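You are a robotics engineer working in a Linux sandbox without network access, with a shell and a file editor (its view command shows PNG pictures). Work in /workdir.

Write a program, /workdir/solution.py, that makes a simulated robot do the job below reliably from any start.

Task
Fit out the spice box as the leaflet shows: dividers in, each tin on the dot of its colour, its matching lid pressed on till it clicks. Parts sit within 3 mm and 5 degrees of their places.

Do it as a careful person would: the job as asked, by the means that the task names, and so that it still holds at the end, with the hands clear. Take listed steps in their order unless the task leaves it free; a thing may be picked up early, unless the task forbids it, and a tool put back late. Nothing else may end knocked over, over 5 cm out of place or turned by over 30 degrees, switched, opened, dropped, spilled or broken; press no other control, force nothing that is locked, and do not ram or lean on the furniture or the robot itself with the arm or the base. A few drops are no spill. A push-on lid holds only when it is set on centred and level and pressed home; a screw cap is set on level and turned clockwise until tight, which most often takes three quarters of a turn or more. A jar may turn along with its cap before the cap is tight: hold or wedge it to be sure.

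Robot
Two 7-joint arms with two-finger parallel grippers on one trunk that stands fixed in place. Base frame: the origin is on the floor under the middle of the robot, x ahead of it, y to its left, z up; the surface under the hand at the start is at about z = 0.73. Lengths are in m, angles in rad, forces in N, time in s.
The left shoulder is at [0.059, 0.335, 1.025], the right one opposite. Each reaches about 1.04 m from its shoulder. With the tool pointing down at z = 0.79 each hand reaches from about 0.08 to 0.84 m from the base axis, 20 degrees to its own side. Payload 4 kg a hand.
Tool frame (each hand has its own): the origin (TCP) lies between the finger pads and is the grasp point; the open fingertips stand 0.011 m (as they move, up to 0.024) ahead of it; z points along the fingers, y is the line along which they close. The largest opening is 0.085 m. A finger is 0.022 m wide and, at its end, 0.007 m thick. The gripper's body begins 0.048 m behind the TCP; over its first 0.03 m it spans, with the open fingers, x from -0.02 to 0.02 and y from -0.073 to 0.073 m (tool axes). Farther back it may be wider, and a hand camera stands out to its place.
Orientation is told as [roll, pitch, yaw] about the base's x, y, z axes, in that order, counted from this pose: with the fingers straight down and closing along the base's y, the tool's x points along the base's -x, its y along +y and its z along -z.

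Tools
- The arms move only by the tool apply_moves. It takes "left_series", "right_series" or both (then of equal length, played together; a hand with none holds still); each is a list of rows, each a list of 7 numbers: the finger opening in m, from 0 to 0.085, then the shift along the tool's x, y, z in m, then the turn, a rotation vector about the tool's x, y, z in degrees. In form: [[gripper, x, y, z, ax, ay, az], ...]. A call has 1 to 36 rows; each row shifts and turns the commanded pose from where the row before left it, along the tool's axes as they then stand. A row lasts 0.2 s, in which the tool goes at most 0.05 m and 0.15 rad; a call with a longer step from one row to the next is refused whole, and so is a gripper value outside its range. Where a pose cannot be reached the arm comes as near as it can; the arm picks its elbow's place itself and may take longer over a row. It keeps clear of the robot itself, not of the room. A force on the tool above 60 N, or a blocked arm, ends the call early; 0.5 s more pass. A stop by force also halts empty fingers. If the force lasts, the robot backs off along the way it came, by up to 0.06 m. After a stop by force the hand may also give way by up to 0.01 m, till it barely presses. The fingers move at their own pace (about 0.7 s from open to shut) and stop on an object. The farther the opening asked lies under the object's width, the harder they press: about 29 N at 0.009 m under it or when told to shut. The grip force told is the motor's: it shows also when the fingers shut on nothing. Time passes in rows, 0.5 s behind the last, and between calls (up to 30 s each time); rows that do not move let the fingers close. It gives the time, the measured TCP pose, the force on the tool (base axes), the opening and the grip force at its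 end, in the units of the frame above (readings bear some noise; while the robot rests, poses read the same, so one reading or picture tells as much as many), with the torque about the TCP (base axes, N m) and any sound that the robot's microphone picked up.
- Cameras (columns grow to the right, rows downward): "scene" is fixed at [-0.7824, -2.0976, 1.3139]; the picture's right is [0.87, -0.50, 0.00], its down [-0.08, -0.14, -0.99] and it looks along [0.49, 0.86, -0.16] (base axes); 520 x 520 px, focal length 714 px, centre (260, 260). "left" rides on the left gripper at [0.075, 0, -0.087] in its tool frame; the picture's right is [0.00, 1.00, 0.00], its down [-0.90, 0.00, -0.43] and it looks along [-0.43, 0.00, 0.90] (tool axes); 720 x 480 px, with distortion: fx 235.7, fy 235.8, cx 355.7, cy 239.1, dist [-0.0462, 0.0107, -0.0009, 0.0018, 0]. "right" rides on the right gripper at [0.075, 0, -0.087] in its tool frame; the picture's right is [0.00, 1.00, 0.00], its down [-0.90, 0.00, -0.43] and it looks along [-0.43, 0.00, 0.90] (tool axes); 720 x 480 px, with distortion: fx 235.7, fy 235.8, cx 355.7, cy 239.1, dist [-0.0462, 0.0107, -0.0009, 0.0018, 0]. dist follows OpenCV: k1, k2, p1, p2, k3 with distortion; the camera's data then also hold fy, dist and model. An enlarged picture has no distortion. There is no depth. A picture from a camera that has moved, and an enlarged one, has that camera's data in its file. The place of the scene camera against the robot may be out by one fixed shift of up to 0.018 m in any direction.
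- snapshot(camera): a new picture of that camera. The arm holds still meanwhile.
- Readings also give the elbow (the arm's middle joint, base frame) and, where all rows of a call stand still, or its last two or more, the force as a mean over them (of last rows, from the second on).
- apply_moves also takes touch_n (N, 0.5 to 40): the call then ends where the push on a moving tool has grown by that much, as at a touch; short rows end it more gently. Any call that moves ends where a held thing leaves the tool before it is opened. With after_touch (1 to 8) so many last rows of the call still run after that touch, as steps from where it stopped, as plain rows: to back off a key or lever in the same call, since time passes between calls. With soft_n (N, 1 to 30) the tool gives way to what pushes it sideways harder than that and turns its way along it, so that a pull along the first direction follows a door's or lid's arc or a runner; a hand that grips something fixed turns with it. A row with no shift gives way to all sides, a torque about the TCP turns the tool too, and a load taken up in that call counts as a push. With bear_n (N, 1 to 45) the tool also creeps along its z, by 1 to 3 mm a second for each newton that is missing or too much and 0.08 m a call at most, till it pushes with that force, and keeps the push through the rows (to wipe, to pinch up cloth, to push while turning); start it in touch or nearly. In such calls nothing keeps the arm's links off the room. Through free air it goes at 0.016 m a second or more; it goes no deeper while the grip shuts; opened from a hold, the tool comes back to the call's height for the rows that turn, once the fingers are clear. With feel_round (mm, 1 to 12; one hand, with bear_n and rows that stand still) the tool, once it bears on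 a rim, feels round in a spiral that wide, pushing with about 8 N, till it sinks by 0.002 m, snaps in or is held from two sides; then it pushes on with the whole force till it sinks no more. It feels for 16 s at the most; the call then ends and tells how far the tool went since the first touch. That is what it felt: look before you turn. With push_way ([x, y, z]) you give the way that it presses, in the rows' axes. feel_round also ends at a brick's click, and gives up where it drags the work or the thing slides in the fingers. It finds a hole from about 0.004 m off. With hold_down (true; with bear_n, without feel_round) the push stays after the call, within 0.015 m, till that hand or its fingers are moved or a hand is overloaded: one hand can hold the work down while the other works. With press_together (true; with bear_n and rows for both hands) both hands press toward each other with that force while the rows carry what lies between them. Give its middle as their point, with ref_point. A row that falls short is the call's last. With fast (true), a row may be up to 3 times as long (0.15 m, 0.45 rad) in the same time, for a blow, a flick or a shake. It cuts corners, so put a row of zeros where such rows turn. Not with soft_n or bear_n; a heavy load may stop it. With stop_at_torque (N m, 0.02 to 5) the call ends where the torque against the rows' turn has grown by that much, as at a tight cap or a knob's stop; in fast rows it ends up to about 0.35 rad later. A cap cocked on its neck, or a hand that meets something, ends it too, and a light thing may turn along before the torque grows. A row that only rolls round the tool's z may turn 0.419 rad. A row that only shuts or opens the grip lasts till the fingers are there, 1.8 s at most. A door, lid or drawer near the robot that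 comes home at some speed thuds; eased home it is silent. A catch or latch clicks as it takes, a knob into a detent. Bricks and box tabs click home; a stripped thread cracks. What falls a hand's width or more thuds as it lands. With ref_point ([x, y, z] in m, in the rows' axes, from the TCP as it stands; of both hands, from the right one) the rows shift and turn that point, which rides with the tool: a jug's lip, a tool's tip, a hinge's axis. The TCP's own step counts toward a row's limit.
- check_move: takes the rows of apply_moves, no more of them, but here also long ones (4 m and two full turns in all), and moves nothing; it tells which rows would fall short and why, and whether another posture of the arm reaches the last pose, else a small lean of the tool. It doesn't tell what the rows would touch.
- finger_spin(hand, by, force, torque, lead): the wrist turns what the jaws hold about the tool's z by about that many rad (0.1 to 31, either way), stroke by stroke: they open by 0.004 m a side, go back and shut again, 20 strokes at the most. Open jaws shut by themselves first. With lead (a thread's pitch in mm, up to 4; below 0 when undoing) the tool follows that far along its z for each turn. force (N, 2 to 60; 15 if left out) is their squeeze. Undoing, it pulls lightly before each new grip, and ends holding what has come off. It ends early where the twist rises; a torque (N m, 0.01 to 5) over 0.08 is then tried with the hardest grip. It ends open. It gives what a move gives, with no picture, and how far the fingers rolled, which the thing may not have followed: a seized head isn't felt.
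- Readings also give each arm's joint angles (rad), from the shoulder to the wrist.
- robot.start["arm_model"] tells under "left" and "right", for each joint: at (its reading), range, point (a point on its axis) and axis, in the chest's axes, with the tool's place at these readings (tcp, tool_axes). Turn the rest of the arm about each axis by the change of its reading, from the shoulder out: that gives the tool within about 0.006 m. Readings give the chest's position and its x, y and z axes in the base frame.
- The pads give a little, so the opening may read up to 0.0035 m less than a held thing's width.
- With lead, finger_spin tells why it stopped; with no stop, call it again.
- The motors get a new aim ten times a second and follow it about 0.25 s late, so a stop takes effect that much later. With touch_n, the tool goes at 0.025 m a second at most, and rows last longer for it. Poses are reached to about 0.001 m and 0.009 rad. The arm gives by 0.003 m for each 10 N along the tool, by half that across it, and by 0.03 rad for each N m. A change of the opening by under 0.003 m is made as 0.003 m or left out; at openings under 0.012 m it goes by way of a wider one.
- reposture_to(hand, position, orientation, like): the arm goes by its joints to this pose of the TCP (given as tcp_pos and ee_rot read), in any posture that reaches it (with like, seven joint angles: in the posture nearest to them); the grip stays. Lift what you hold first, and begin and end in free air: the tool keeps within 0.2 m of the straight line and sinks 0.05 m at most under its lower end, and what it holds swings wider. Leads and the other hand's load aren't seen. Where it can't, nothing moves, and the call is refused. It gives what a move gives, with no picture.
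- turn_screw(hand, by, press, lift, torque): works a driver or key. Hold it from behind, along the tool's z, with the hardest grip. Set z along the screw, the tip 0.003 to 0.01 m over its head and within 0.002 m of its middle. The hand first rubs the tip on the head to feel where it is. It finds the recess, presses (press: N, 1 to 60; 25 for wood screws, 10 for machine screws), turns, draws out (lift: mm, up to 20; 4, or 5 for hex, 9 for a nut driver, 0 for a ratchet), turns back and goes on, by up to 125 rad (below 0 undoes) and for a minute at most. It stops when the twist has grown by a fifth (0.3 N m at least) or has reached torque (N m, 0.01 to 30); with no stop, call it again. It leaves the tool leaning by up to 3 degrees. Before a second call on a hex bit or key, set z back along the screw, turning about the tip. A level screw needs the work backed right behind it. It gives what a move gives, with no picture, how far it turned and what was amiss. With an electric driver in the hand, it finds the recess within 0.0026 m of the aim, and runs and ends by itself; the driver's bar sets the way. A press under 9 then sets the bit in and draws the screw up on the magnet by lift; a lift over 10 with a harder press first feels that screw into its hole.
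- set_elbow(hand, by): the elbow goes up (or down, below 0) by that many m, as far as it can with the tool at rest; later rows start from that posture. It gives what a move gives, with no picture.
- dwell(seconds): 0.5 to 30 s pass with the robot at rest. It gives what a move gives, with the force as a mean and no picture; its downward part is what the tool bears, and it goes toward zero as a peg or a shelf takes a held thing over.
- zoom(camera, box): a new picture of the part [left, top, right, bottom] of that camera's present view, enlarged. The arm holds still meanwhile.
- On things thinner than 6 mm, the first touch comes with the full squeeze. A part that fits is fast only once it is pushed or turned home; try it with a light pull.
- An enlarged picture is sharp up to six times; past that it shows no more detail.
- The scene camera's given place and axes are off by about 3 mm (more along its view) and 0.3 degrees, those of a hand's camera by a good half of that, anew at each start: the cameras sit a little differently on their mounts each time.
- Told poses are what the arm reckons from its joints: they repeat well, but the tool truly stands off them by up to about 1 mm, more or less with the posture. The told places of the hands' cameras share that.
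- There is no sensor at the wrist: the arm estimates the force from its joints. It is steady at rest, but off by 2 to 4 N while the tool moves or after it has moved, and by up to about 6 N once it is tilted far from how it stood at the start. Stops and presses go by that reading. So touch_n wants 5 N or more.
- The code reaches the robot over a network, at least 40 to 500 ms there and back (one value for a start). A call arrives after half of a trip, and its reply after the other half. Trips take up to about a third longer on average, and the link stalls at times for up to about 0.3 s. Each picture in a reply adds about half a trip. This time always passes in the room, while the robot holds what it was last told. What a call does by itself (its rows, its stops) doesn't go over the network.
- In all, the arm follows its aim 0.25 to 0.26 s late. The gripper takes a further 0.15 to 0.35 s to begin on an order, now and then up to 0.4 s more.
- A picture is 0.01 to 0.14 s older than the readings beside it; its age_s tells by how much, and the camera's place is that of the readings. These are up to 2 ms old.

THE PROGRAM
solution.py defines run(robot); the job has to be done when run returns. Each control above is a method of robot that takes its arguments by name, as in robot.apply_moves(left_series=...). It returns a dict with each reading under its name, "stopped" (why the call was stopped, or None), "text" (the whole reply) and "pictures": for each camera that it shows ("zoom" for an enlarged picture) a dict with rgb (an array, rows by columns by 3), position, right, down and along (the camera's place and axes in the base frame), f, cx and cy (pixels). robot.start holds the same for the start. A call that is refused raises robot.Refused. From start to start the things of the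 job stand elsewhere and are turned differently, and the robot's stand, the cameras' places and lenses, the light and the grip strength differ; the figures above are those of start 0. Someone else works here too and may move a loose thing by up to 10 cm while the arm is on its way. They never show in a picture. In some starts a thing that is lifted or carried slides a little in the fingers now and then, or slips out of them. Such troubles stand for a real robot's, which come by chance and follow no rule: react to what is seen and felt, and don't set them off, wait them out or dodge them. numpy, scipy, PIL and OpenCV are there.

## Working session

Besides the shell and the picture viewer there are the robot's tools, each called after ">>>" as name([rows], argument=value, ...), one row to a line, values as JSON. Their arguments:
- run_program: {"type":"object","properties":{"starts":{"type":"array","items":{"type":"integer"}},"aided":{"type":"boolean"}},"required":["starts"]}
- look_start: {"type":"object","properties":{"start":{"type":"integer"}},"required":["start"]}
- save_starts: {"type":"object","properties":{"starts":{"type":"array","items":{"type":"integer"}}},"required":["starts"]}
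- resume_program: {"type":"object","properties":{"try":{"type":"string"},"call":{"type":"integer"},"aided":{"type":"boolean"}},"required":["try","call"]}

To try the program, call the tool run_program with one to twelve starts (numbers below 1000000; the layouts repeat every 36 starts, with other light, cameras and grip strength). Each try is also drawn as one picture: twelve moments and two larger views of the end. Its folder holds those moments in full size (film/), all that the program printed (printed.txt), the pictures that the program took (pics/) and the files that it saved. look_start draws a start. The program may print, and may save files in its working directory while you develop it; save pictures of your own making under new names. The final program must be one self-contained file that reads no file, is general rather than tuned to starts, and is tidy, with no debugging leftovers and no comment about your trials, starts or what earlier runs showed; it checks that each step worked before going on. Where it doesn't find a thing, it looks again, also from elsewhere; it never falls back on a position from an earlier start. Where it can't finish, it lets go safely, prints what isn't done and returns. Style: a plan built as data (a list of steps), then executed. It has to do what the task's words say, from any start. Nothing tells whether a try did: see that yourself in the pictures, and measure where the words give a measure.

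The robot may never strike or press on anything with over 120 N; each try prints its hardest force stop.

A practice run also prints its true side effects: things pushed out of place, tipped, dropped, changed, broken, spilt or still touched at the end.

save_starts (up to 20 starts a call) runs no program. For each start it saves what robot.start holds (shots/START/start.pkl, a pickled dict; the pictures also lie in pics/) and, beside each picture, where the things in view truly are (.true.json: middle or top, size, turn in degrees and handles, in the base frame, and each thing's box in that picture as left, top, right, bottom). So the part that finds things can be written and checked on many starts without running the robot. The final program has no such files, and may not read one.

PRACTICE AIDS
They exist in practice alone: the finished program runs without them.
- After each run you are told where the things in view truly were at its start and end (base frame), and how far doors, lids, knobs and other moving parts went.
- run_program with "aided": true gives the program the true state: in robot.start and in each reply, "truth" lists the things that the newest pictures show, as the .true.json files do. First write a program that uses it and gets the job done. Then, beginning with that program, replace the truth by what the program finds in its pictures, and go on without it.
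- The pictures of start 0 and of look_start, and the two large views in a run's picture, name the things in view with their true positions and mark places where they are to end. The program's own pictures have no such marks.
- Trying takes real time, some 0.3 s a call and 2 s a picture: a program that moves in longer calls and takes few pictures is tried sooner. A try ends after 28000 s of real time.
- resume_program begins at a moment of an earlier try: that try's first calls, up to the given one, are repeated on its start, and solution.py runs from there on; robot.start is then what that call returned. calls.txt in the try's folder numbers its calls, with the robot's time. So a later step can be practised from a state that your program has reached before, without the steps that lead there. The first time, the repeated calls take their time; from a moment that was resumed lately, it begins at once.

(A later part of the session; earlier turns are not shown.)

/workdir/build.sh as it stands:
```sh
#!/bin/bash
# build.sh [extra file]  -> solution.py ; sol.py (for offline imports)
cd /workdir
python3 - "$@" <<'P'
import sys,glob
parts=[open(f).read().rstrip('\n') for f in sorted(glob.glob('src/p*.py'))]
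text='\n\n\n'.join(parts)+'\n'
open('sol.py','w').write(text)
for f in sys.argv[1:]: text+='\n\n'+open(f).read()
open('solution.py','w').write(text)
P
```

```bash
cd /workdir; cat src/p6*.py
```

```text
# ---------------------------------------------------------------- the job

REST = {"left": Pose([0.40, 0.48, 1.02], tool_axes(-150 * DEG)), "right": Pose([0.30, -0.42, 1.08], tool_axes(-90 * DEG))}
SURVEY_Z = 0.945
SEARCH_RADIUS = 0.16
SURVEYS = [[(x, y, -90 * DEG) for row, y in enumerate((0.74, 0.52, 0.30, 0.08, -0.14))
            for x in (0.40, 0.58, 0.76)[::(-1) ** row]],
           [(x, y, -180 * DEG) for row, y in enumerate((-0.06, 0.14, 0.34, 0.54, 0.74))
            for x in (0.68, 0.52, 0.36)[::(-1) ** row]]]
MEETING = np.array([0.47, 0.08, 0.92])              # where the left hand passes a part to the right
SEATED = 3.5 * MM                                   # a part that stops higher than this above its place is caught
WELL_PLACED = 1.7 * MM
PRESS_LIMIT = 40
TRIES = 10


@dataclass
class Load:
    """A part in a hand.  Marks are its edges that the camera saw just after the grip, in the tool's frame."""
    hand: Hand
    thing: Thing
    width: float
    held: Pose
    marks: Edges = None
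    ready: bool = False                             # it sits in the fingers as is needed to fit it

    def gripped(self):
        return abs(self.hand.opening - self.width + MM) < 3 * MM

    def body(self, margin=0.0):
        body = self.thing.body
        return Block(self.hand.pose @ self.held, body.half + margin, body.round)

    def foot(self):
        """The two ends of its underside, in the tool's frame."""
        return self.held(SIZES[self.thing.kind] / 2 * [[1, 0, -1], [-1, 0, -1]])


def squared(held, kind):
    """The pose of a part in the tool's frame, once the pads have centred it and set it square to them."""
    if kind in ROUND:
        across = held.R.T @ [0, 1, 0]
        held = held @ Pose(R=turn(yaw=math.atan2(-across[0], across[1])))
    axis = held.R[:, np.argmax(np.abs(held.R[1]))]
    twist = Rotation.from_rotvec(np.cross(axis, [0, np.sign(axis[1]), 0])).as_matrix()
    return Pose(held.p * [1, 0, 1], twist @ held.R)


class Job:
    def __init__(self, robot):
        self.hand, self.helper = Hand(robot, "left"), Hand(robot, "right")
        self.table, self.load = Table(), None
        self.calibrated, self.lost, self.clicked = False, True, set()

    # ------------------------------------------------------------ looking

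    def look(self, points=None):
        view = self.hand.look(points)
        view.load = self.load and self.load.body()
        return view

    def look_from(self, pose, points=None):
        self.hand.move(*self.hand.way_to(pose), rest=2)
        return self.look(points)

    def look_at_box(self, spin, height):
        box = self.table.box
        eye = np.r_[box.pose.p[:2], TABLE_Z + height]
        return self.look_from(self.hand.leaning_out(eye - tool_axes(spin) @ CAMERA_IN_TOOL.p, spin), box.body.corners())

    def look_round(self, place, radius):
        """Enlarged views of a place from four sides, as far as they can be reached."""
        hand, views = self.hand, []
        corners = Block(Pose(place), np.array([radius, radius, 0.03]), True).corners()
        for spin in hand.bearing(place) - np.array([55, 135, 225, 305]) * DEG:
            axes = tool_axes(spin)
            eye = np.r_[(place + 0.1 * axes[:, 0])[:2], TABLE_Z + 0.28]
            with contextlib.suppress(Setback):
                views.append(self.look_from(hand.leaning_out(eye - axes @ CAMERA_IN_TOOL.p, spin), corners))
        return views

    def inspect(self, step, place, radius):
        """Looks closely for the part of a step, which may lie any way within this radius of a place."""
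        place, radius = np.r_[place[:2], TABLE_Z + 0.03], max(radius, SIZES[step.kind][0] / 2 + 0.03)
        views, others = self.look_round(place, radius), self.table.things()
        area = np.add.outer(place[:2], (radius + 0.03) * SIGNS).ravel()
        for worth, thing in find_tumbled(views, area, step.kind, step.colour, others)[:1]:
            DEBUG.append((step.kind, thing.pose.p, worth, thing.pose.tilt / DEG))
            if worth > 0.3 and np.linalg.norm((thing.pose.p - place)[:2]) > 0.05 and radius > SEARCH_RADIUS - MM:
                return self.inspect(step, thing.pose.p, 0.07)
            if worth > 0.42:
                return stood_level(views, thing, others)
        return None

    def account_for_parts(self, views, known):
        """Looks closely at the parts that are not where they were known to be, and seeks those that weren't found."""
        table = self.table
        moved = [thing for thing in table.loose if known and not any(map(thing.is_where, known))]
        gone = [thing for thing in known if not any(map(thing.is_where, table.loose))]
        table.loose = [thing for thing in table.loose if thing not in moved]

        def leads(step):
            for things, radius in ((moved, 0.07), (gone, SEARCH_RADIUS)):
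                for thing in [thing for thing in things if step.takes(thing)]:
                    things.remove(thing)
                    yield thing.pose.p, radius
            for _, thing in find_tumbled(views, WORK_AREA, step.kind, step.colour, table.things())[:3]:
                yield thing.pose.p, 0.07

        for step in table.unfound(self.load and self.load.thing):
            table.loose += itertools.islice(filter(None, (self.inspect(step, *lead) for lead in leads(step))), 1)
        table.clutter = Clutter(views, table.things())

    def survey(self):
        """Looks the table over, and again from elsewhere if something isn't found."""
        table, known, views = self.table, self.table.loose, []
        if not self.load or self.load.hand is self.hand:
            self.rest(self.helper)
        if not self.load:
            self.hand.grip = FULL_OPENING
        if self.hand.twisted:
            self.rest(self.hand)
        for stops in SURVEYS:
            for x, y, spin in stops:
                with contextlib.suppress(Setback):
                    views.append(self.look_from(self.hand.leaning_out(np.array([x, y, SURVEY_Z]), spin)))
            if len(views) < len(stops) / 2:
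                raise Setback("the hand cannot move over the table")
            self.hand.optics.table = table_tint(views)
            if not table.find_box(views):
                continue
            self.calibrated = self.calibrated or calibrate(
                [self.look_at_box(spin * DEG, height) for spin, height in
                 ((-90, 0.21), (-180, 0.29), (-270, 0.21), (-225, 0.25))], table.box)
            self.lost = not self.calibrated
            if self.calibrated and table.find(views, self.load and self.load.thing):
                break
        if self.lost:
            raise Lost("the box is nowhere in sight")
        self.account_for_parts(views, known)

    def locate(self, thing, without=(), shift=8 * MM, view=None):
        """Finds a thing again where it is thought to be, in this view or in a new, enlarged one."""
        view = view or self.look(Block(thing.pose, thing.body.half + shift, thing.body.round).corners())
        lie = thing.pose.levelled().inverse() @ thing.pose
        yaw = shift / SIZES[thing.kind][0] * (math.sin(lie.tilt) if thing.kind in ROUND else 1)
        found = fit([view], SHAPES[thing.kind].moved(lie), thing.pose.levelled(), (shift, shift, 0, 0, 0, yaw),
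                    self.table.things(without), passes=3)
        if not (found.sure() if thing.upright else found.support() > 0.35):
            raise Lost(f"the {thing} is not where it was")
        thing.pose = found.pose @ lie
        return view

    def locate_fitted(self, step, view=None):
        """Finds the box, and a part in it; a lid and its tin go together."""
        table = self.table
        view = self.locate(table.box, view=view)
        thing = table.part(step)
        self.locate(thing, [step], 5 * MM, view)
        table.fitted[step] = table.box.pose.inverse() @ thing.pose
        if step.kind == "lid":
            table.fitted[step.tin].p[:2] = table.fitted[step].p[:2]

    # ------------------------------------------------------------ taking and holding

    @staticmethod
    def first_within_reach(hand, grasps):
        return next((grasp for grasp in grasps[:8] if hand.can_follow(*hand.way_to(above(grasp.tool)), grasp.tool)), None)

    def grip(self, thing, without):
        """Brings the fingers down round a part, sees that it is still there, and closes them."""
        hand = self.hand
        grasp = self.first_within_reach(hand, self.table.grasps(hand, thing, without))
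        if not grasp:
            raise Lost(f"there is no room to grip the {thing}")
        hand.grip = grasp.opening
        hand.move(*hand.way_to(above(grasp.tool)), rest=2)
        planned = thing.pose.inverse() @ grasp.tool
        self.locate(thing, without)
        tool = thing.pose @ planned
        hand.settle(tool.shifted(0.055 * grasp.line / grasp.line[2]), hand_outline(hand.grip)[:20], MM)
        if hand.lower(tool.p[2], step=5 * MM, line=grasp.line) > 2 * MM or abs(hand.opening - hand.grip) > 3 * MM:
            raise Setback(f"the fingers met something on their way down to the {thing}")
        self.locate(thing, without, 3 * MM)
        hand.set_grip(grasp.width - 12 * MM)
        load = Load(hand, thing, grasp.width, squared(hand.pose.inverse() @ thing.pose, thing.kind))
        if not load.gripped():
            hand.set_grip(grasp.opening)
            raise Lost(f"the fingers did not close on the {thing}")
        return load

    def take(self, thing):
        """Grips a loose part and lifts it."""
        self.load = load = self.grip(thing, [thing])
        self.table.loose.remove(thing)
        if thing.upright:
            view = self.hand.look(load.body(5 * MM).corners())
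            shown = fit([view], SHAPES[thing.kind], view.tool @ load.held, (1.5 * MM, MM, MM, 0, 0.4 * DEG, 0))
            load.marks = height_marks(view, DETAILS[thing.kind], shown.pose).moved(view.tool.inverse())
            load.ready = shown.sure()
        self.hand.lift(15 * MM, step=5 * MM)
        self.hand.lift(HOVER - 15 * MM)

    def check_load(self):
        """Sees that the part still sits in the fingers as it did, and gives the view."""
        load = self.load
        if not load.gripped():
            raise Lost(f"the {load.thing} has slipped out of the fingers")
        view = self.hand.look(load.body(5 * MM).corners())
        hits = Profiles(view, load.marks, view.tool, MM).hits(0.4 * MM) if len(load.marks.tags) > 2 else [1]
        DEBUG.append(("marks", np.zeros(3), len(hits), np.mean(hits)))
        if np.mean(hits) < 0.5:
            load.ready = False
            raise Setback(f"the {load.thing} has slid in the fingers")
        return view

    def meetings(self):
        """Poses of the left hand, and of the right in the load's frame, in which they can pass it; the easiest first."""
        hand, helper, load = self.hand, self.helper, self.load
        choices = []
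        for rank, grip in enumerate(itertools.islice(takings(load.thing.kind, load.held, load.width), 8)):
            pointing = (load.held @ grip).R[:, 2]
            axes, _ = Rotation.align_vectors([(0, 1, 0), -UP], [unit(pointing - UP), pointing + UP + 1e-6], [math.inf, 1])
            for pitch, yaw in itertools.product(np.arange(-180, 180, 30) * DEG, np.array([0, 20, -20, 40, -40]) * DEG):
                giving = Pose(R=turn(0, pitch, yaw) @ axes.as_matrix())
                giving.p = MEETING - giving(load.held.p)
                taking = giving @ load.held @ grip
                if max(giving.R[2, 2], taking.R[2, 2]) < 0.15 and hand.reaches(giving) and helper.reaches(taking, drawn_back(taking)):
                    strain = hand.wrist_turn(giving) ** 2 + helper.wrist_turn(taking) ** 2 + 8 * yaw ** 2
                    choices.append((strain + 8 * max(giving.R[2, 2], taking.R[2, 2]) + 0.3 * rank, giving, grip))
        return [choice[1:] for choice in sorted(choices, key=lambda choice: choice[0])]

    def hand_over(self):
        """Passes a tumbled part to the right hand, which takes it by its top; tells whether there is a way to."""
        hand, helper, load = self.hand, self.helper, self.load
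        for giving, grip in self.meetings()[:40]:
            taking = giving @ load.held @ grip
            if hand.can_follow(*hand.way_to(giving)) and helper.can_follow(*helper.way_to(drawn_back(taking)), taking):
                break
        else:
            return False
        hand.move(*hand.way_to(giving), rest=2)
        taking = hand.pose @ load.held @ grip
        taken = Load(helper, load.thing, SIZES[load.thing.kind][1], squared(grip.inverse(), load.thing.kind))
        helper.grip = taken.width + TAKING_GAP
        helper.move(*helper.way_to(drawn_back(taking)), rest=2)
        helper.move(taking, step=5 * MM, touch_n=8)
        helper.set_grip(taken.width - 12 * MM)
        if not taken.gripped():
            raise Setback(f"the right hand did not close on the {load.thing}")
        self.load = taken
        hand.set_grip(load.width + 2 * RELEASE)
        hand.move(drawn_back(hand.goal), step=0.02)
        self.rest(hand)
        return True

    # ------------------------------------------------------------ putting down

    def placing(self, load, target):
        """The best of the tool's poses that put the load at this pose, or at one like it."""
        hand = load.hand
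        grasps = [Grasp(0.3 * abs(hand.stance(tool)[3] - hand.stance(hand.goal)[3]), tool, load.width, load.width + RELEASE)
                  for tool in (pose @ load.held.inverse() for pose in alike_poses(load.thing.kind, target))]
        grasp = self.first_within_reach(hand, self.table.ranked(hand, grasps, ()))
        return grasp and grasp.tool

    def let_go(self, load):
        load.hand.set_grip(load.width + RELEASE)
        self.load = None
        load.hand.lift(0.025, step=8 * MM)
        load.hand.lift(HOVER - 0.025, rest=1)

    def rest(self, hand):
        rest = REST[hand.side]
        if np.linalg.norm(hand.pose.p - rest.p) > 0.02 or hand.twisted:
            hand.play(Pose([*hand.goal.p[:2], max(hand.goal.p[2], 0.97)], hand.goal.R))
            hand.unwind(rest)

    def put_down(self, lie):
        """Sets the load down on a free place, lying so in the frame of that place; tells whether it can."""
        load, hand = self.load, self.load.hand
        half = SIZES[load.thing.kind] / 2
        lie = lie.shifted(-(half[2] + Block(lie, half, load.thing.kind in ROUND).corners()[:, 2].min()) * UP)
        for place in self.table.free_places(load.thing, hand.goal.p)[:600]:
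            tool = self.hand.reaches(Pose(place.p + 0.13 * UP, tool_axes(math.pi))) and self.placing(load, place @ lie)
            if tool:
                break
        else:
            return False
        hand.move(*hand.way_to(above(tool)), tool.shifted(0.07 * UP), rest=1)
        if hand.lower(tool.p[2] - 5 * MM, step=3 * MM) > 0.03 or not load.gripped():
            raise Lost(f"the {load.thing} could not be set down")
        load.thing.pose = tool @ load.held
        self.table.loose.append(load.thing)
        self.let_go(load)
        self.rest(self.helper)
        return True

    def park(self):
        """Stands the load upright where the left hand can take it afresh; or else lays it where there is room to grip it."""
        load, pose = self.load, self.load.thing.pose
        if can_stand(load.thing.kind, load.held, load.width) and self.put_down(Pose()):
            return
        if load.hand is self.hand and not load.thing.upright and self.hand_over():
            return self.park()
        if load.hand is not self.hand or not self.put_down(pose.levelled().inverse() @ pose):
            raise Setback(f"there is no free place for the {load.thing}")
        raise Lost(f"the {load.thing} has to be gripped another way")

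    def target(self, step):
        """Where the part must go: a lid on its tin, the rest at their places in the box."""
        table = self.table
        home = step.home
        if step.kind == "lid":
            home.p = np.r_[table.fitted[step.tin].p[:2], home.p[2] + LID_SNAP]
        return nearest_alike(step.kind, table.box.pose @ home, self.load.body().pose)

    def set_in(self, step):
        """Sets the load into its place and lets it go."""
        hand, load, table = self.hand, self.load, self.table
        tool = self.placing(load, self.target(step))
        if not tool:
            load.ready = False
            raise Setback(f"the {step} needs another grip")
        hand.move(*hand.way_to(viewpoint(tool)), rest=2)
        if step.kind == "lid":
            self.locate_fitted(step.tin)
        else:
            self.locate(table.box)
        mouth = (10 * MM if step.kind == "lid" else SIZES["long"][2]) * UP      # how far above its place it enters
        hand.move((self.target(step) @ load.held.inverse()).shifted(mouth + (SETTLING + 6 * MM) * UP), rest=2)
        view = self.check_load()
        if step.kind in DIVIDERS:
            shown = fit([view], SHAPES[step.kind], load.body().pose, (1.5 * MM, MM, MM, 0, 0, 0.4 * DEG))
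            offset = load.body().pose.inverse() @ shown.pose
            load.held = load.held @ Pose(offset.p * [1, 1, 0], offset.R)
            view.load = load.body()
            self.locate(table.box, shift=2 * MM, view=view)
        target = self.target(step)
        tool = target @ load.held.inverse()
        entry = tool.shifted(mouth)
        if step.kind in DIVIDERS:
            hand.settle(entry, load.foot(), 0)
            hand.lower(entry.p[2] - 1.5 * MM, step=2 * MM)
            hand.wiggle(1.5 * MM)
        else:
            hand.settle(entry.shifted(3 * MM * UP), load.foot(), 0.45 * MM)
        for radius in (2.5 * MM, 4 * MM, 0):
            if hand.lower(tool.p[2] - 4 * MM, step=2.5 * MM) < 4 * MM + SEATED and load.gripped():
                table.fitted[step] = table.box.pose.inverse() @ target
                return self.let_go(load)
            if not radius or hand.pose.p[2] < entry.p[2] - 6 * MM:
                break
            hand.wiggle(radius)
        load.ready = False
        raise Setback(f"the {step} does not go into its place")

    def press(self, step):
        """Presses on the middle of a lid with the shut fingertips until it clicks."""
        hand, table = self.hand, self.table
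        tip, top = np.array([[0, 0, fingertip(0)]]), table.part(step).pose([0, 0, SIZES["lid"][2] / 2])
        touching = Pose(top + fingertip(0) * UP, tool_axes(tool_spin(hand.goal)))
        hand.grip = 0.0
        hand.move(touching.shifted(0.05 * UP), rest=3)
        hand.settle(touching.shifted(4 * MM * UP), tip, 1.2 * MM)
        free_force = hand.force[2]
        hand.lower(touching.p[2] - 4 * MM, step=2 * MM, touch=5)
        start, spot = hand.goal, hand.pose(tip[0])
        inward = -turn(yaw=hand.bearing(top))[:, 0]
        for _ in range(14):
            if "snap" in hand.sounds or hand.force[2] - free_force > PRESS_LIMIT:
                break
            drift = (hand.pose(tip[0]) - spot) * [1, 1, 0]
            hand.move(hand.goal.shifted(3.5 * MM * (0.14 * inward - UP) - drift), rest=2)
        if "snap" in hand.sounds:
            self.clicked.add(step)
            table.fitted[step].p[2] = step.home.p[2]
        hand.move(start, start.shifted(3 * MM * UP), step=4 * MM)
        hand.grip = FULL_OPENING / 2
        hand.move(start.shifted(0.085 * UP), rest=1)
        if step not in self.clicked:
            table.loose.append(table.part(step))
            del table.fitted[step]
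            raise Setback(f"the {step} did not click")

    def shift(self, step):
        """Moves a tin, or a tin by its lid, onto the middle of its dot."""
        hand, table = self.hand, self.table
        load = self.grip(table.part(step), [step, step.tin])
        tool = hand.pose.shifted(((table.box.pose @ step.home).p - load.body().pose.p) * [1, 1, 0])
        try:
            hand.lift(SETTLING + 3 * MM, step=4 * MM)
            hand.settle(tool.shifted(3 * MM * UP), load.foot(), 0.4 * MM)
            hand.lower(tool.p[2] - 3 * MM, step=2 * MM, touch=5)
        finally:
            self.let_go(load)
        table.fitted[step].p[:2] = step.spot

    # ------------------------------------------------------------ the steps

    def fetch(self, step):
        """Gets the part for a step into the left hand, upright and held in a known way."""
        for _ in range(5):
            load = self.load
            if load and load.ready and step.takes(load.thing):
                return
            if load:
                self.park()
            if self.hand.twisted:
                self.rest(self.hand)
            self.take(self.table.next_to_take(self.hand, step))
        raise Setback(f"the {step} does not sit well in the fingers")

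    def check(self, step):
        """Looks at a fitted part, and sets a tin right that is off its dot."""
        hand, table = self.hand, self.table
        for _ in range(4):
            spot = table.part(step).pose.p[:2]
            if np.linalg.norm(hand.pose.p[:2] - spot) > 0.04:
                spin = (-135, -190, -100, -225)[len(table.snags) % 4] * DEG
                hand.move(*hand.way_to(Pose([*spot, TABLE_Z + 0.19], tool_axes(spin))), rest=2)
            self.locate_fitted(step)
            if step.kind in DIVIDERS or np.linalg.norm(table.fitted[step].p[:2] - step.spot) < WELL_PLACED:
                return
            self.shift(step)
        raise Setback(f"the {step} does not stay on its dot")

    def fit_part(self, step):
        if step not in self.table.fitted:
            self.fetch(step)
            self.hand.sounds = ""
            self.set_in(step)
        if step.kind == "lid" and step not in self.clicked:
            self.press(step)
        self.check(step)

    def back_off(self):
        """Gets both hands into free air, and forgets a load that is no longer gripped."""
        helper, holder = self.helper, self.load and self.load.hand
        if holder is not helper and np.linalg.norm(helper.pose.p - REST["right"].p) > 0.02:
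            helper.set_grip(0.03)
            helper.move(drawn_back(helper.goal), step=0.02)
            self.rest(helper)
        if holder:
            self.load.thing.pose.p = self.load.body().pose.p
        for hand in (helper, self.hand):
            if hand.pose.p[2] < TABLE_Z + 0.18:
                hand.play(hand.goal.shifted(0.03 * UP), step=8 * MM)
                hand.play(Pose([*hand.goal.p[:2], TABLE_Z + 0.19], hand.goal.R))
        if holder:
            holder.play(rest=3)
            if not self.load.gripped():
                self.table.loose.append(self.load.thing)
                self.load, self.lost = None, True
                self.rest(helper)

    def carry_out(self, action, step):
        for attempt in range(TRIES):
            try:
                if attempt:
                    self.back_off()
                if self.lost:
                    self.survey()
                action(step)
                return True
            except Setback as setback:
                print(f"{step}: {setback}")
                self.table.snags.append(self.hand.goal)
                self.lost |= isinstance(setback, Lost)
        return False

    def withdraw(self):
        """Puts down what is still held, and takes the hands clear."""
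        for action in (self.back_off, lambda: self.load and self.park(), lambda: self.rest(self.hand)):
            try:
                action()
            except Setback as setback:
                print(setback)

    def run(self):
        agenda = [(self.fit_part, step) for step in PLAN] + [(self.check, step) for step in PLAN if step.kind == "lid"]
        for number, (action, step) in enumerate(agenda):
            if not self.carry_out(action, step):
                print("Not done:", ", ".join(map(str, PLAN[number:] or [step])))
                break
        self.withdraw()


def run(robot):
    Job(robot).run()
```

```bash
cd /workdir; cat dbg.py; cat x5.py; cat ls.sh; cat ed.py
```

```text
# ---- development log
import pickle, time, sys
np.set_printoptions(precision=2, suppress=True, linewidth=200)
LOG=open('log.txt','w'); CALLS=[0]; CLOCK=[0]; PICS=[0]
def log(*a): print(f'[{CALLS[0]} {CLOCK[0]:.0f}s]',*a,file=LOG,flush=True)
class Spy:
    def __init__(s,r): s.r=r; s.start=r.start; s.Refused=r.Refused
    def __getattr__(s,n):
        f=getattr(s.r,n)
        def call(**k):
            d=f(**k); CALLS[0]+=1; CLOCK[0]=d.get('clock',CLOCK[0]); LAST.update({k:d[k] for k in d if 'joint' in k}); PICS[0]+=len(d.get('pictures') or {})
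            news=[l for l in d['text'].split('\n') if not l.startswith(('left_','right_','chest','clock')) and 'joints allow' not in l and 'every row' not in l and 'changed by as much' not in l and 'touch' not in l]
            if news and n not in('zoom','snapshot'): log('   NEWS',n,str(news)[:260])
            if d.get('truth') and d.get('pictures'): spy_truth(d)
            return d
        return call
LAST={}; JOB=[None]; SEEN={}; TRUTH=[]
def spy_truth(d):
    j=JOB[0]; T=d['truth']; T=T if isinstance(T,list) else sum(T.values(),[])
    TRUTH.append((PICS[0]-1,T))
    held=None
    if j and j.load:
        P=j.load.body().pose; c=[t for t in T if j.load.thing.kind in t['name']]
        if c:
            held=min(c,key=lambda t:np.linalg.norm(t['centre']-P.p))
            if np.linalg.norm(held['centre']-P.p)>.045: held=None
            else: log(f'      TRUE held {held["name"]} off(tool) {j.hand.pose.R.T@(held["centre"]-P.p)*1000} tilt {held["tilt"]}/{P.tilt/DEG:.1f} yaw {held["yaw"]}/{P.yaw/DEG:.1f}')
    for t in T:
        if 'divider' in t['name']: continue
        o=SEEN.get(t['name']); SEEN[t['name']]=None if t is held else t
        if o and t is not held and (np.linalg.norm(np.subtract(o['centre'],t['centre']))>.0016 or o['tilt']!=t['tilt']): log(f'      TRUE MOVED {t["name"]} {o["centre"]}->{t["centre"]} tilt {t["tilt"]} yaw {o["yaw"]}->{t["yaw"]}')
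def pp(P): return f'{P.p*1000} rpy{Rotation.from_matrix(P.R).as_euler("xyz",degrees=True)}'
def wrapm(cls,name,before=None,after=None):
    f=getattr(cls,name)
    def g(self,*a,**k):
        st=before(self,*a,**k) if before else None
        try: r=f(self,*a,**k)
        except Setback as e:
            if name in('fit_part','survey','back_off') or (name=='check' and sys._getframe(1).f_code.co_name=='carry_out'): log('SETBACK',type(e).__name__,e)
            raise
        if after: after(self,r,st,*a,**k)
        return r
    setattr(cls,name,g)
_fit=fit
def fit(views,edges,pose,span,others=(),passes=2):
    r=_fit(views,edges,pose,span,others,passes)
    who=sys._getframe(1).f_code.co_name
    if len(views)==1 and not who.startswith('find'):
        e=pose.inverse()@r.pose; kind=min(SHAPES,key=lambda k:np.abs(np.abs(SHAPES[k].points).max(0)-np.abs(edges.points).max(0)).sum())
        log(f'   fit {who} {kind} pic{PICS[0]-1} d={e.p*1000} r={Rotation.from_matrix(e.R).as_rotvec(degrees=True)} sup={r.support():.2f} top={r.support("top"):.2f} end={r.support("end"):.2f} n={sum(len(p.pixels) for p in r.profiles)}')
        FITS.append(dict(pic=PICS[0]-1,who=who,kind=kind,pose=(pose.p,pose.R),out=(r.pose.p,r.pose.R),span=span,opening=views[0].opening,others=[(t.kind,t.pose.p,t.pose.R,t.colour) for t in others],
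            load=views[0].load and (views[0].load.pose.p,views[0].load.pose.R,views[0].load.half,views[0].load.round),mount=(views[0].optics.mount.p,views[0].optics.mount.R),table=views[0].optics.table))
    return r
FITS=[]
def _found(s,r,st,views,load):
    log('found',r,len(s.loose),'box',pp(s.box.pose),'mount',pp(views[0].optics.mount),'table',views[0].optics.table)
    log('   ',' '.join(f'{t.colour[:3]}{t.kind[0]}{"F" if t.pose.tilt>.7 else ""}({t.pose.p[0]*1000:.0f},{t.pose.p[1]*1000:.0f})' for t in s.loose))
    for d in DEBUG: print('      cand',d[0],np.round(d[1]*1000),np.hstack(d[2:]),file=LOG)
    DEBUG.clear()
wrapm(Table,'find',after=_found)
wrapm(Job,'survey',before=lambda s:log('survey from pic',PICS[0]))
wrapm(Job,'fit_part',before=lambda s,step:log('==',step))
_fw=Job.first_within_reach
def _fw2(h,g):
    r=_fw(h,g)
    if g: log('   choice',h.side,len(g),r and f'cost {r.cost:.1f} at {r.tool.p*1000} ang {tool_angles(r.tool)/DEG} open {r.opening*1000:.0f}',np.array(LAST[h.side+'_joint angles']))
    return r
Job.first_within_reach=staticmethod(_fw2)
wrapm(Job,'locate_fitted',after=lambda s,r,st,step,*a:sys._getframe(2).f_code.co_name=='check' and log(f'   MISPLACED {step} {np.linalg.norm((s.table.fitted[step].p-step.home.p)[:2])*1000:.2f}',(s.table.fitted[step].p-step.home.p)*1000))
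wrapm(Job,'park',before=lambda s:log('   park',s.load.thing))
wrapm(Job,'hand_over',before=lambda s:log('   hand_over',s.load.thing))
wrapm(Job,'shift',before=lambda s,step:log('   shift',step))
wrapm(Hand,'unwind',before=lambda s,p:np.array(LAST[s.side+'_joint angles']),after=lambda s,r,st,p:log('   unwind',s.side,st,'->',np.array(LAST[s.side+'_joint angles'])))
def _ins(s,r,st,step,*a):
    log('   inspected',step,a[0]*1000,a[1],'->',r and f'{r.pose.p*1000} tilt {r.pose.tilt/DEG:.0f}',[f'{d[2]:.2f}' for d in DEBUG],'pic',PICS[0]-1); DEBUG.clear()
wrapm(Job,'inspect',after=_ins)
wrapm(Job,'put_down',after=lambda s,r,st,lie:log('   put_down',r,f'{lie.tilt/DEG:.0f}'))
wrapm(Job,'check'); wrapm(Job,'back_off')
wrapm(Hand,'wiggle',before=lambda s,r:log('   wiggle',r))
_cl=Job.check_load
def _cl2(s):
    try: return _cl(s)
    finally:
        for d in DEBUG: log('   marks',d[2],f'{d[3]:.2f}','pic',PICS[0]-1)
        DEBUG.clear()
Job.check_load=_cl2
wrapm(Hand,'lower',after=lambda s,r,st,h,**k:log(f'   lower to {h*1000:.0f} left={r*1000:.1f} went={(st[2]-s.pose.p[2])*1000:.1f} drift={(s.pose.p-st)[:2]*1000} F={s.force} w={s.opening*1000:.1f}/{s.grip*1000:.1f}'),before=lambda s,*a,**k:s.pose.p.copy())
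wrapm(Hand,'settle',before=lambda s,*a:CALLS[0],after=lambda s,r,st,t,pts,tol:log(f'   settle n={CALLS[0]-st} err={np.linalg.norm((t(pts)-s.pose(pts))[:,:2],axis=1).max()*1000:.2f} dz={(s.pose.p-t.p)[2]*1000:.1f}'))
wrapm(Hand,'set_grip',after=lambda s,r,st,o:log(f'   grip {o*1000:.0f} -> {s.opening*1000:.1f}'))
def _mv(s,r,st,*a,**k):
    if sys._getframe(2).f_code.co_name=='press' and k.get('rest')==2: log('      press tip',s.pose([0,0,fingertip(0)])*1000,'F',s.force)
wrapm(Hand,'move',after=_mv)
def run(robot):
    t0=time.time()
    try: JOB[0]=Job(Spy(robot)); JOB[0].run()
    finally: log('end; real',round(time.time()-t0),'pics',PICS[0]); pickle.dump(FITS,open('fits.pkl','wb')); pickle.dump(TRUTH,open('truth.pkl','wb'))
# experiment: drop parts on purpose and photograph how they land
def run(robot):
    JOB[0]=job=Job(Spy(robot)); hand,table=job.hand,job.table
    seed=int(abs(robot.start['left_tcp_pos'][0])*1e4+abs(robot.start['right_tcp_pos'][1])*1e5); rng=np.random.default_rng(seed)
    CASES=[]
    def state(): return dict(things=[(t.kind,t.pose.p,t.pose.R,t.colour) for t in table.things()],mount=(hand.optics.mount.p,hand.optics.mount.R),table=hand.optics.table)
    def drop(step,lo):
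        job.fetch(step); load=job.load; thing=load.thing
        tool=job.placing(load,job.target(step)) or hand.goal
        f=rng.uniform(lo,1.15); a,b=hand.stance(hand.goal,hand.wrist_angle),hand.stance(above(tool))
        def at(f,lean):
            s=a+(b-a)*f; return Pose(s[:3],tool_axes(s[3],s[4]+lean[0],s[5]+lean[1]))
        lean=rng.normal(0,9*DEG,2)
        hand.move(at(max(f-.35,0),lean),rest=1)
        rows=hand.rows([at(f+.1,lean)],.03)
        for r in rows: r[0]=min(load.width+.012,.085)
        while len(rows)<5: rows.append([rows[0][0],0,0,0,0,0,0])
        hand.take_in(job.hand.robot.apply_moves(left_series=rows)); hand.goal=hand.pose; job.load=None; hand.grip=FULL_OPENING
        spot=np.r_[at(f,lean).p[:2],TABLE_Z+.025]; pics=[]
        hand.lift(.03)
        for spin in (-90,-180,-270,-0):
            R=tool_axes(spin*DEG); eye=spot+R[:,0]*.1+UP*.25
            pose=hand.leaning_out(eye-R@CAMERA_IN_TOOL.p,spin*DEG)
            if abs(hand.wrist_turn(pose))>WRIST_TURN: continue
            try: job.look_from(pose,Block(Pose(spot),np.array([.13,.13,.03]),True).corners()); pics.append(PICS[0]-1)
            except Setback: pass
        CASES.append(dict(kind=thing.kind,colour=thing.colour,spot=spot,pics=pics,**state())); log('DROPPED',thing,f,spot)
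    try:
        job.survey()
        mode=seed%3
        fitn=(0,7,14)[mode]; log('MODE',mode)
        for step in PLAN[:fitn]: job.carry_out(job.fit_part,step)
        todo={0:PLAN[:7]+PLAN[-4:],1:PLAN[7:12]+PLAN[-4:],2:PLAN[14:]}[mode]
        for step in todo:
            if step.kind=='lid' and step.tin not in table.fitted: job.target=lambda s:table.box.pose@s.home
            try: drop(step,0.4 if mode else 0)
            except Setback as e:
                log('skip',step,e); job.back_off()
                if job.load: job.withdraw()
        job.rest(hand); first=PICS[0]
        for x,y,spin in SURVEYS[0]+SURVEYS[1]: job.look_from(hand.leaning_out(np.array([x,y,SURVEY_Z]),spin))
        CASES.append(dict(kind='survey',pics=list(range(first,PICS[0])),**state()))
    finally: pickle.dump(CASES,open('cases.pkl','wb')); pickle.dump(FITS,open('fits.pkl','wb')); pickle.dump(TRUTH,open('truth.pkl','wb'))
#!/bin/bash
# summary of logs
for d in "$@"; do L=$d/log.txt; echo "## $d snaps=$(grep -c 'heard: snap' $L) $(grep 'end;' $L) worst=$(grep MISPLACED $L | grep -v divider | awk '{print $6}' | sort -n | tail -1)"; grep -E "SETB|NEWS|MOVED|park|wiggle|shift|hand_over|found False" $L | grep -v "heard: snap'\]" | cut -c1-${W:-200} | head -${N:-8}; done
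def sub(f,a,b):
    f='/workdir/'+({'1':'src/p1_geometry.py','2':'src/p2_vision.py','3':'src/p3_scene.py','4':'src/p4_arm.py','5':'src/p5_plan.py','6':'src/p6_job.py'}.get(str(f),f))
    s=open(f).read(); assert s.count(a)==1,(f,a,s.count(a)); open(f,'w').write(s.replace(a,b))
def between(f,a,z,b):
    f='/workdir/'+({'1':'src/p1_geometry.py','2':'src/p2_vision.py','3':'src/p3_scene.py','4':'src/p4_arm.py','5':'src/p5_plan.py','6':'src/p6_job.py'}.get(str(f),f))
    s=open(f).read(); assert s.count(a)==1,(f,a,s.count(a)); i=s.index(a); j=s.index(z,i) if z else len(s); open(f,'w').write(s[:i]+b+s[j:])
```

```bash
cd /workdir; ./build.sh dbg.py; python3 -c "import sol"; N=12 W=200 ./ls.sh runs/025_start12
```

```text
## runs/025_start12 snaps=2  worst=2.72
[69 99s]    wiggle 0.0015
[107 144s]    wiggle 0.0015
[143 188s]    wiggle 0.0015
[151 197s] SETBACK Setback the short divider does not go into its place
[154 200s]    park short divider
[186 249s]    wiggle 0.0015
[213 282s] SETBACK Setback the short divider has slid in the fingers
[216 286s]    park short divider
[246 324s]    wiggle 0.0015
[295 380s]    NEWS apply_moves ['stopped in row 2 (left hand): the held thing left the tool; the commanded pose is now the measured one']
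[295 380s] SETBACK Setback stopped in row 2 (left hand): the held thing left the tool; the commanded pose is now the measured one
[376 484s]    shift yellow tin
```

>>> run_program(starts=[3,9,18,7,14,15], aided=true)

```text
start 3: the program ran to its end; ended at 950 s after 703 calls; force stops 0; side effects: none; picture: runs/026_start3/film.png
truly, at the start (base frame, m): spice box middle [0.455, 0.351, 0.754], turned -91.0 degrees; long divider middle [0.681, 0.3, 0.754], turned -90.0 degrees; short divider middle [0.596, 0.239, 0.746], turned -109.0 degrees; short divider middle [0.527, 0.149, 0.746], turned 95.0 degrees; short divider middle [0.761, 0.3, 0.754], turned -90.0 degrees; red tin middle [0.64, 0.739, 0.759], turned 72.0 degrees; yellow tin middle [0.728, 0.652, 0.759], turned -135.0 degrees; green tin middle [0.406, 0.52, 0.759], turned -73.0 degrees; blue tin middle [0.687, 0.476, 0.759], turned 10.0 degrees; orange tin middle [0.567, 0.476, 0.759], turned -157.0 degrees; black tin middle [0.491, 0.613, 0.759], turned -82.0 degrees; white tin middle [0.62, 0.349, 0.759], turned 2.0 degrees; purple tin middle [0.388, 0.707, 0.759], turned -173.0 degrees; red lid middle [0.562, -0.065, 0.737], turned -60.0 degrees; yellow lid middle [0.616, 0.044, 0.737], turned -22.0 degrees; green lid middle [0.583, 0.13, 0.737], turned -116.0 degrees
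truly, at the end (base frame, m): spice box middle [0.455, 0.351, 0.754], turned -91.0 degrees; long divider middle [0.455, 0.351, 0.762], turned -91.0 degrees; short divider middle [0.454, 0.351, 0.762], turned 179.0 degrees; short divider middle [0.456, 0.409, 0.762], turned 179.0 degrees; short divider middle [0.453, 0.293, 0.762], turned 178.0 degrees; red tin middle [0.486, 0.437, 0.775], turned 85.0 degrees; yellow tin middle [0.485, 0.379, 0.775], turned -121.0 degrees; green tin middle [0.484, 0.322, 0.775], turned -74.0 degrees; blue tin middle [0.483, 0.263, 0.775], turned -6.0 degrees; orange tin middle [0.429, 0.439, 0.775], turned -128.0 degrees; black tin middle [0.428, 0.38, 0.775], turned -68.0 degrees; white tin middle [0.425, 0.322, 0.775], turned 46.0 degrees; purple tin middle [0.424, 0.265, 0.775], turned 129.0 degrees; red lid middle [0.486, 0.437, 0.801], turned -1.0 degrees; yellow lid middle [0.485, 0.379, 0.801], turned -38.0 degrees; green lid middle [0.484, 0.322, 0.801], turned -148.0 degrees
purple tin: the purple tin has slid in the fingers

start 9: the program ran to its end; ended at 1077 s after 704 calls; force stops 0; side effects: none; picture: runs/026_start9/film.png
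truly, at the start (base frame, m): spice box middle [0.561, 0.4, 0.754], turned -90.0 degrees; long divider middle [0.681, 0.4, 0.754], turned -90.0 degrees; short divider middle [0.721, 0.474, 0.754], turned -90.0 degrees; short divider middle [0.613, 0.6, 0.746], turned -115.0 degrees; short divider middle [0.653, 0.464, 0.746], turned 87.0 degrees; red tin middle [0.652, 0.728, 0.759], turned -126.0 degrees; yellow tin middle [0.453, 0.853, 0.759], turned -160.0 degrees; green tin middle [0.429, 0.492, 0.759], turned 93.0 degrees; blue tin middle [0.556, 0.71, 0.759], turned -133.0 degrees; orange tin middle [0.453, 0.762, 0.759], turned -71.0 degrees; black tin middle [0.76, 0.733, 0.759], turned 18.0 degrees; white tin middle [0.449, 0.655, 0.759], turned 175.0 degrees; purple tin middle [0.706, 0.61, 0.759], turned 32.0 degrees; red lid middle [0.531, 0.024, 0.737], turned 78.0 degrees; yellow lid middle [0.597, 0.177, 0.737], turned -61.0 degrees; green lid middle [0.421, 0.354, 0.737], turned -146.0 degrees
truly, at the end (base frame, m): spice box middle [0.561, 0.4, 0.754], turned -90.0 degrees; long divider middle [0.561, 0.4, 0.762], turned -90.0 degrees; short divider middle [0.561, 0.4, 0.762], turned 180.0 degrees; short divider middle [0.561, 0.458, 0.762], turned 180.0 degrees; short divider middle [0.561, 0.343, 0.762], turned -180.0 degrees; yellow tin middle [0.591, 0.43, 0.775], turned -175.0 degrees; green tin middle [0.59, 0.372, 0.775], turned 108.0 degrees; blue tin middle [0.591, 0.313, 0.775], turned -159.0 degrees; orange tin middle [0.532, 0.488, 0.775], turned -71.0 degrees; black tin middle [0.532, 0.43, 0.775], turned 33.0 degrees; white tin middle [0.532, 0.373, 0.775], turned 175.0 degrees; purple tin middle [0.531, 0.313, 0.775], turned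 17.0 degrees; red lid middle [0.591, 0.488, 0.801], turned 63.0 degrees; yellow lid middle [0.591, 0.43, 0.801], turned -1.0 degrees; green lid middle [0.59, 0.372, 0.801], turned -101.0 degrees; blue lid middle [0.591, 0.313, 0.801], turned -5.0 degrees
blue lid: the blue lid has slid in the fingers

start 18: the program ran to its end; ended at 1290 s after 994 calls; force stops 0; side effects: none; picture: runs/026_start18/film.png
truly, at the start (base frame, m): spice box middle [0.613, 0.405, 0.754], turned -90.0 degrees; long divider middle [0.697, 0.317, 0.734], turned -90.0 degrees; short divider middle [0.745, 0.721, 0.746], turned -94.0 degrees; short divider middle [0.749, 0.594, 0.746], turned -130.0 degrees; short divider middle [0.486, 0.403, 0.746], turned -123.0 degrees; red tin middle [0.483, 0.587, 0.759], turned 160.0 degrees; yellow tin middle [0.65, 0.704, 0.759], turned 12.0 degrees; green tin middle [0.563, 0.585, 0.759], turned -51.0 degrees; blue tin middle [0.654, 0.607, 0.759], turned -108.0 degrees; orange tin middle [0.631, 0.782, 0.759], turned -118.0 degrees; black tin middle [0.457, 0.766, 0.759], turned -174.0 degrees; white tin middle [0.491, 0.504, 0.759], turned 126.0 degrees; purple tin middle [0.413, 0.655, 0.759], turned -176.0 degrees; red lid middle [0.514, 0.227, 0.737], turned -87.0 degrees; yellow lid middle [0.534, 0.115, 0.737], turned 105.0 degrees; green lid middle [0.647, 0.223, 0.737], turned 86.0 degrees
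truly, at the end (base frame, m): spice box middle [0.611, 0.407, 0.754], turned -90.0 degrees; long divider middle [0.61, 0.407, 0.762], turned -90.0 degrees; short divider middle [0.611, 0.349, 0.762], turned -180.0 degrees; short divider middle [0.61, 0.407, 0.762], turned -180.0 degrees; short divider middle [0.61, 0.465, 0.762], turned -180.0 degrees; red tin middle [0.64, 0.495, 0.775], turned 175.0 degrees; green tin middle [0.64, 0.379, 0.775], turned -108.0 degrees; blue tin middle [0.641, 0.321, 0.775], turned -128.0 degrees; orange tin middle [0.583, 0.494, 0.775], turned -118.0 degrees; black tin middle [0.582, 0.437, 0.775], turned -174.0 degrees; white tin middle [0.583, 0.379, 0.775], turned 156.0 degrees; purple tin middle [0.583, 0.321, 0.775], turned 155.0 degrees; red lid middle [0.64, 0.495, 0.801], turned -42.0 degrees; yellow lid middle [0.64, 0.436, 0.801], turned 91.0 degrees; green lid middle [0.64, 0.379, 0.801], turned 102.0 degrees; blue lid middle [0.641, 0.321, 0.801], turned 160.0 degrees
long divider: the long divider has slid in the fingers
short divider: the short divider does not go into its place
short divider: the short divider does not go into its place
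short divider: the short divider could not be set down
green tin: the green tin has slid in the fingers
white lid: the white lid has slid in the fingers
white lid: the white lid has to be gripped another way

start 7: the program ran to its end; ended at 987 s after 723 calls; force stops 0; side effects: none; picture: runs/026_start7/film.png
truly, at the start (base frame, m): spice box middle [0.485, 0.278, 0.754], turned -15.0 degrees; long divider middle [0.781, 0.3, 0.754], turned -90.0 degrees; short divider middle [0.884, 0.627, 0.746], turned 9.0 degrees; short divider middle [0.68, 0.114, 0.746], turned -93.0 degrees; short divider middle [0.706, 0.254, 0.746], turned 109.0 degrees; red tin middle [0.488, 0.431, 0.759], turned 54.0 degrees; yellow tin middle [0.668, 0.411, 0.759], turned 28.0 degrees; green tin middle [0.608, 0.485, 0.759], turned -30.0 degrees; blue tin middle [0.652, 0.559, 0.759], turned 145.0 degrees; orange tin middle [0.752, 0.619, 0.759], turned 49.0 degrees; black tin middle [0.79, 0.699, 0.759], turned 35.0 degrees; white tin middle [0.739, 0.498, 0.759], turned -129.0 degrees; purple tin middle [0.429, 0.588, 0.759], turned -96.0 degrees; red lid middle [0.418, 0.053, 0.737], turned 160.0 degrees; yellow lid middle [0.761, 0.113, 0.737], turned 46.0 degrees; green lid middle [0.75, -0.085, 0.737], turned 84.0 degrees
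truly, at the end (base frame, m): spice box middle [0.485, 0.278, 0.754], turned -15.0 degrees; long divider middle [0.485, 0.278, 0.762], turned -15.0 degrees; short divider middle [0.541, 0.262, 0.762], turned -105.0 degrees; short divider middle [0.485, 0.278, 0.762], turned -105.0 degrees; short divider middle [0.429, 0.293, 0.762], turned -106.0 degrees; yellow tin middle [0.465, 0.314, 0.775], turned 28.0 degrees; green tin middle [0.521, 0.298, 0.775], turned -31.0 degrees; blue tin middle [0.578, 0.283, 0.775], turned 144.0 degrees; orange tin middle [0.393, 0.272, 0.775], turned 49.0 degrees; black tin middle [0.45, 0.258, 0.775], turned 34.0 degrees; white tin middle [0.504, 0.242, 0.775], turned -115.0 degrees; purple tin middle [0.562, 0.227, 0.775], turned -97.0 degrees; red lid middle [0.41, 0.329, 0.801], turned 145.0 degrees; yellow lid middle [0.465, 0.314, 0.801], turned 107.0 degrees; green lid middle [0.521, 0.298, 0.801], turned 158.0 degrees; blue lid middle [0.578, 0.283, 0.801], turned 138.0 degrees
short divider: the short divider has slid in the fingers
blue lid: the blue lid is not where it was

start 14: the program ran to its end; ended at 865 s after 696 calls; force stops 0; side effects: none; picture: runs/026_start14/film.png
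truly, at the start (base frame, m): spice box middle [0.431, 0.41, 0.754], turned 170.0 degrees; long divider middle [0.681, 0.3, 0.754], turned -90.0 degrees; short divider middle [0.469, 0.08, 0.746], turned -126.0 degrees; short divider middle [0.721, 0.226, 0.754], turned -90.0 degrees; short divider middle [0.694, 0.558, 0.746], turned 84.0 degrees; red tin middle [0.455, 0.571, 0.759], turned -69.0 degrees; yellow tin middle [0.619, 0.566, 0.759], turned 74.0 degrees; green tin middle [0.586, 0.155, 0.759], turned 70.0 degrees; blue tin middle [0.355, 0.56, 0.759], turned 174.0 degrees; orange tin middle [0.494, 0.682, 0.759], turned -48.0 degrees; black tin middle [0.611, 0.377, 0.759], turned 11.0 degrees; white tin middle [0.604, 0.676, 0.759], turned -64.0 degrees; purple tin middle [0.791, 0.577, 0.759], turned -73.0 degrees; red lid middle [0.555, 0.247, 0.737], turned -11.0 degrees; yellow lid middle [0.663, 0.109, 0.737], turned -35.0 degrees; green lid middle [0.513, -0.019, 0.737], turned -172.0 degrees
truly, at the end (base frame, m): spice box middle [0.431, 0.41, 0.754], turned 170.0 degrees; long divider middle [0.431, 0.41, 0.762], turned -10.0 degrees; short divider middle [0.432, 0.409, 0.762], turned -100.0 degrees; short divider middle [0.374, 0.419, 0.762], turned -100.0 degrees; short divider middle [0.489, 0.4, 0.762], turned 81.0 degrees; red tin middle [0.513, 0.367, 0.775], turned -79.0 degrees; yellow tin middle [0.455, 0.375, 0.775], turned 65.0 degrees; green tin middle [0.398, 0.386, 0.775], turned 75.0 degrees; blue tin middle [0.342, 0.395, 0.775], turned 149.0 degrees; orange tin middle [0.523, 0.424, 0.775], turned -57.0 degrees; black tin middle [0.466, 0.433, 0.775], turned 47.0 degrees; white tin middle [0.408, 0.444, 0.775],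 turned -59.0 degrees; purple tin middle [0.351, 0.452, 0.775], turned 8.0 degrees; red lid middle [0.513, 0.367, 0.801], turned 40.0 degrees; yellow lid middle [0.455, 0.375, 0.801], turned 105.0 degrees; green lid middle [0.398, 0.386, 0.801], turned -91.0 degrees
white lid: the white tin is not where it was

start 15: the program ran to its end; ended at 1245 s after 880 calls; force stops 0; side effects: none; picture: runs/026_start15/film.png
truly, at the start (base frame, m): spice box middle [0.589, 0.328, 0.754], turned -87.0 degrees; long divider middle [0.731, 0.35, 0.754], turned -90.0 degrees; short divider middle [0.687, 0.451, 0.746], turned -89.0 degrees; short divider middle [0.771, 0.276, 0.754], turned -90.0 degrees; short divider middle [0.811, 0.35, 0.754], turned -90.0 degrees; red tin middle [0.653, 0.798, 0.759], turned -79.0 degrees; yellow tin middle [0.655, 0.675, 0.759], turned 21.0 degrees; green tin middle [0.408, 0.428, 0.759], turned -122.0 degrees; blue tin middle [0.463, 0.709, 0.759], turned 173.0 degrees; orange tin middle [0.519, 0.539, 0.759], turned 116.0 degrees; black tin middle [0.583, 0.511, 0.759], turned -91.0 degrees; white tin middle [0.516, 0.612, 0.759], turned -116.0 degrees; purple tin middle [0.693, 0.549, 0.759], turned -88.0 degrees; red lid middle [0.488, -0.048, 0.737], turned 91.0 degrees; yellow lid middle [0.72, 0.15, 0.737], turned 63.0 degrees; green lid middle [0.599, 0.122, 0.737], turned -102.0 degrees
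truly, at the end (base frame, m): spice box middle [0.589, 0.328, 0.754], turned -87.0 degrees; long divider middle [0.589, 0.328, 0.762], turned -87.0 degrees; short divider middle [0.586, 0.385, 0.762], turned 3.0 degrees; short divider middle [0.589, 0.328, 0.762], turned 3.0 degrees; short divider middle [0.593, 0.27, 0.762], turned -177.0 degrees; red tin middle [0.614, 0.416, 0.775], turned -76.0 degrees; yellow tin middle [0.618, 0.358, 0.775], turned 38.0 degrees; green tin middle [0.62, 0.301, 0.775], turned -178.0 degrees; blue tin middle [0.625, 0.243, 0.775], turned 132.0 degrees; orange tin middle [0.557, 0.413, 0.775], turned 134.0 degrees; black tin middle [0.559, 0.355, 0.775], turned -58.0 degrees; white tin middle [0.564, 0.297, 0.775], turned -99.0 degrees; purple tin middle [0.567, 0.239, 0.775], turned -100.0 degrees; red lid middle [0.614, 0.416, 0.801], turned 95.0 degrees; yellow lid middle [0.618, 0.358, 0.801], turned -53.0 degrees; green lid middle [0.62, 0.301, 0.801], turned -129.0 degrees
green tin: the fingers met something on their way down to the green tin
green tin: the green tin is not where it was
yellow tin: the yellow tin does not stay on its dot
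yellow tin: the yellow tin does not stay on its dot
```

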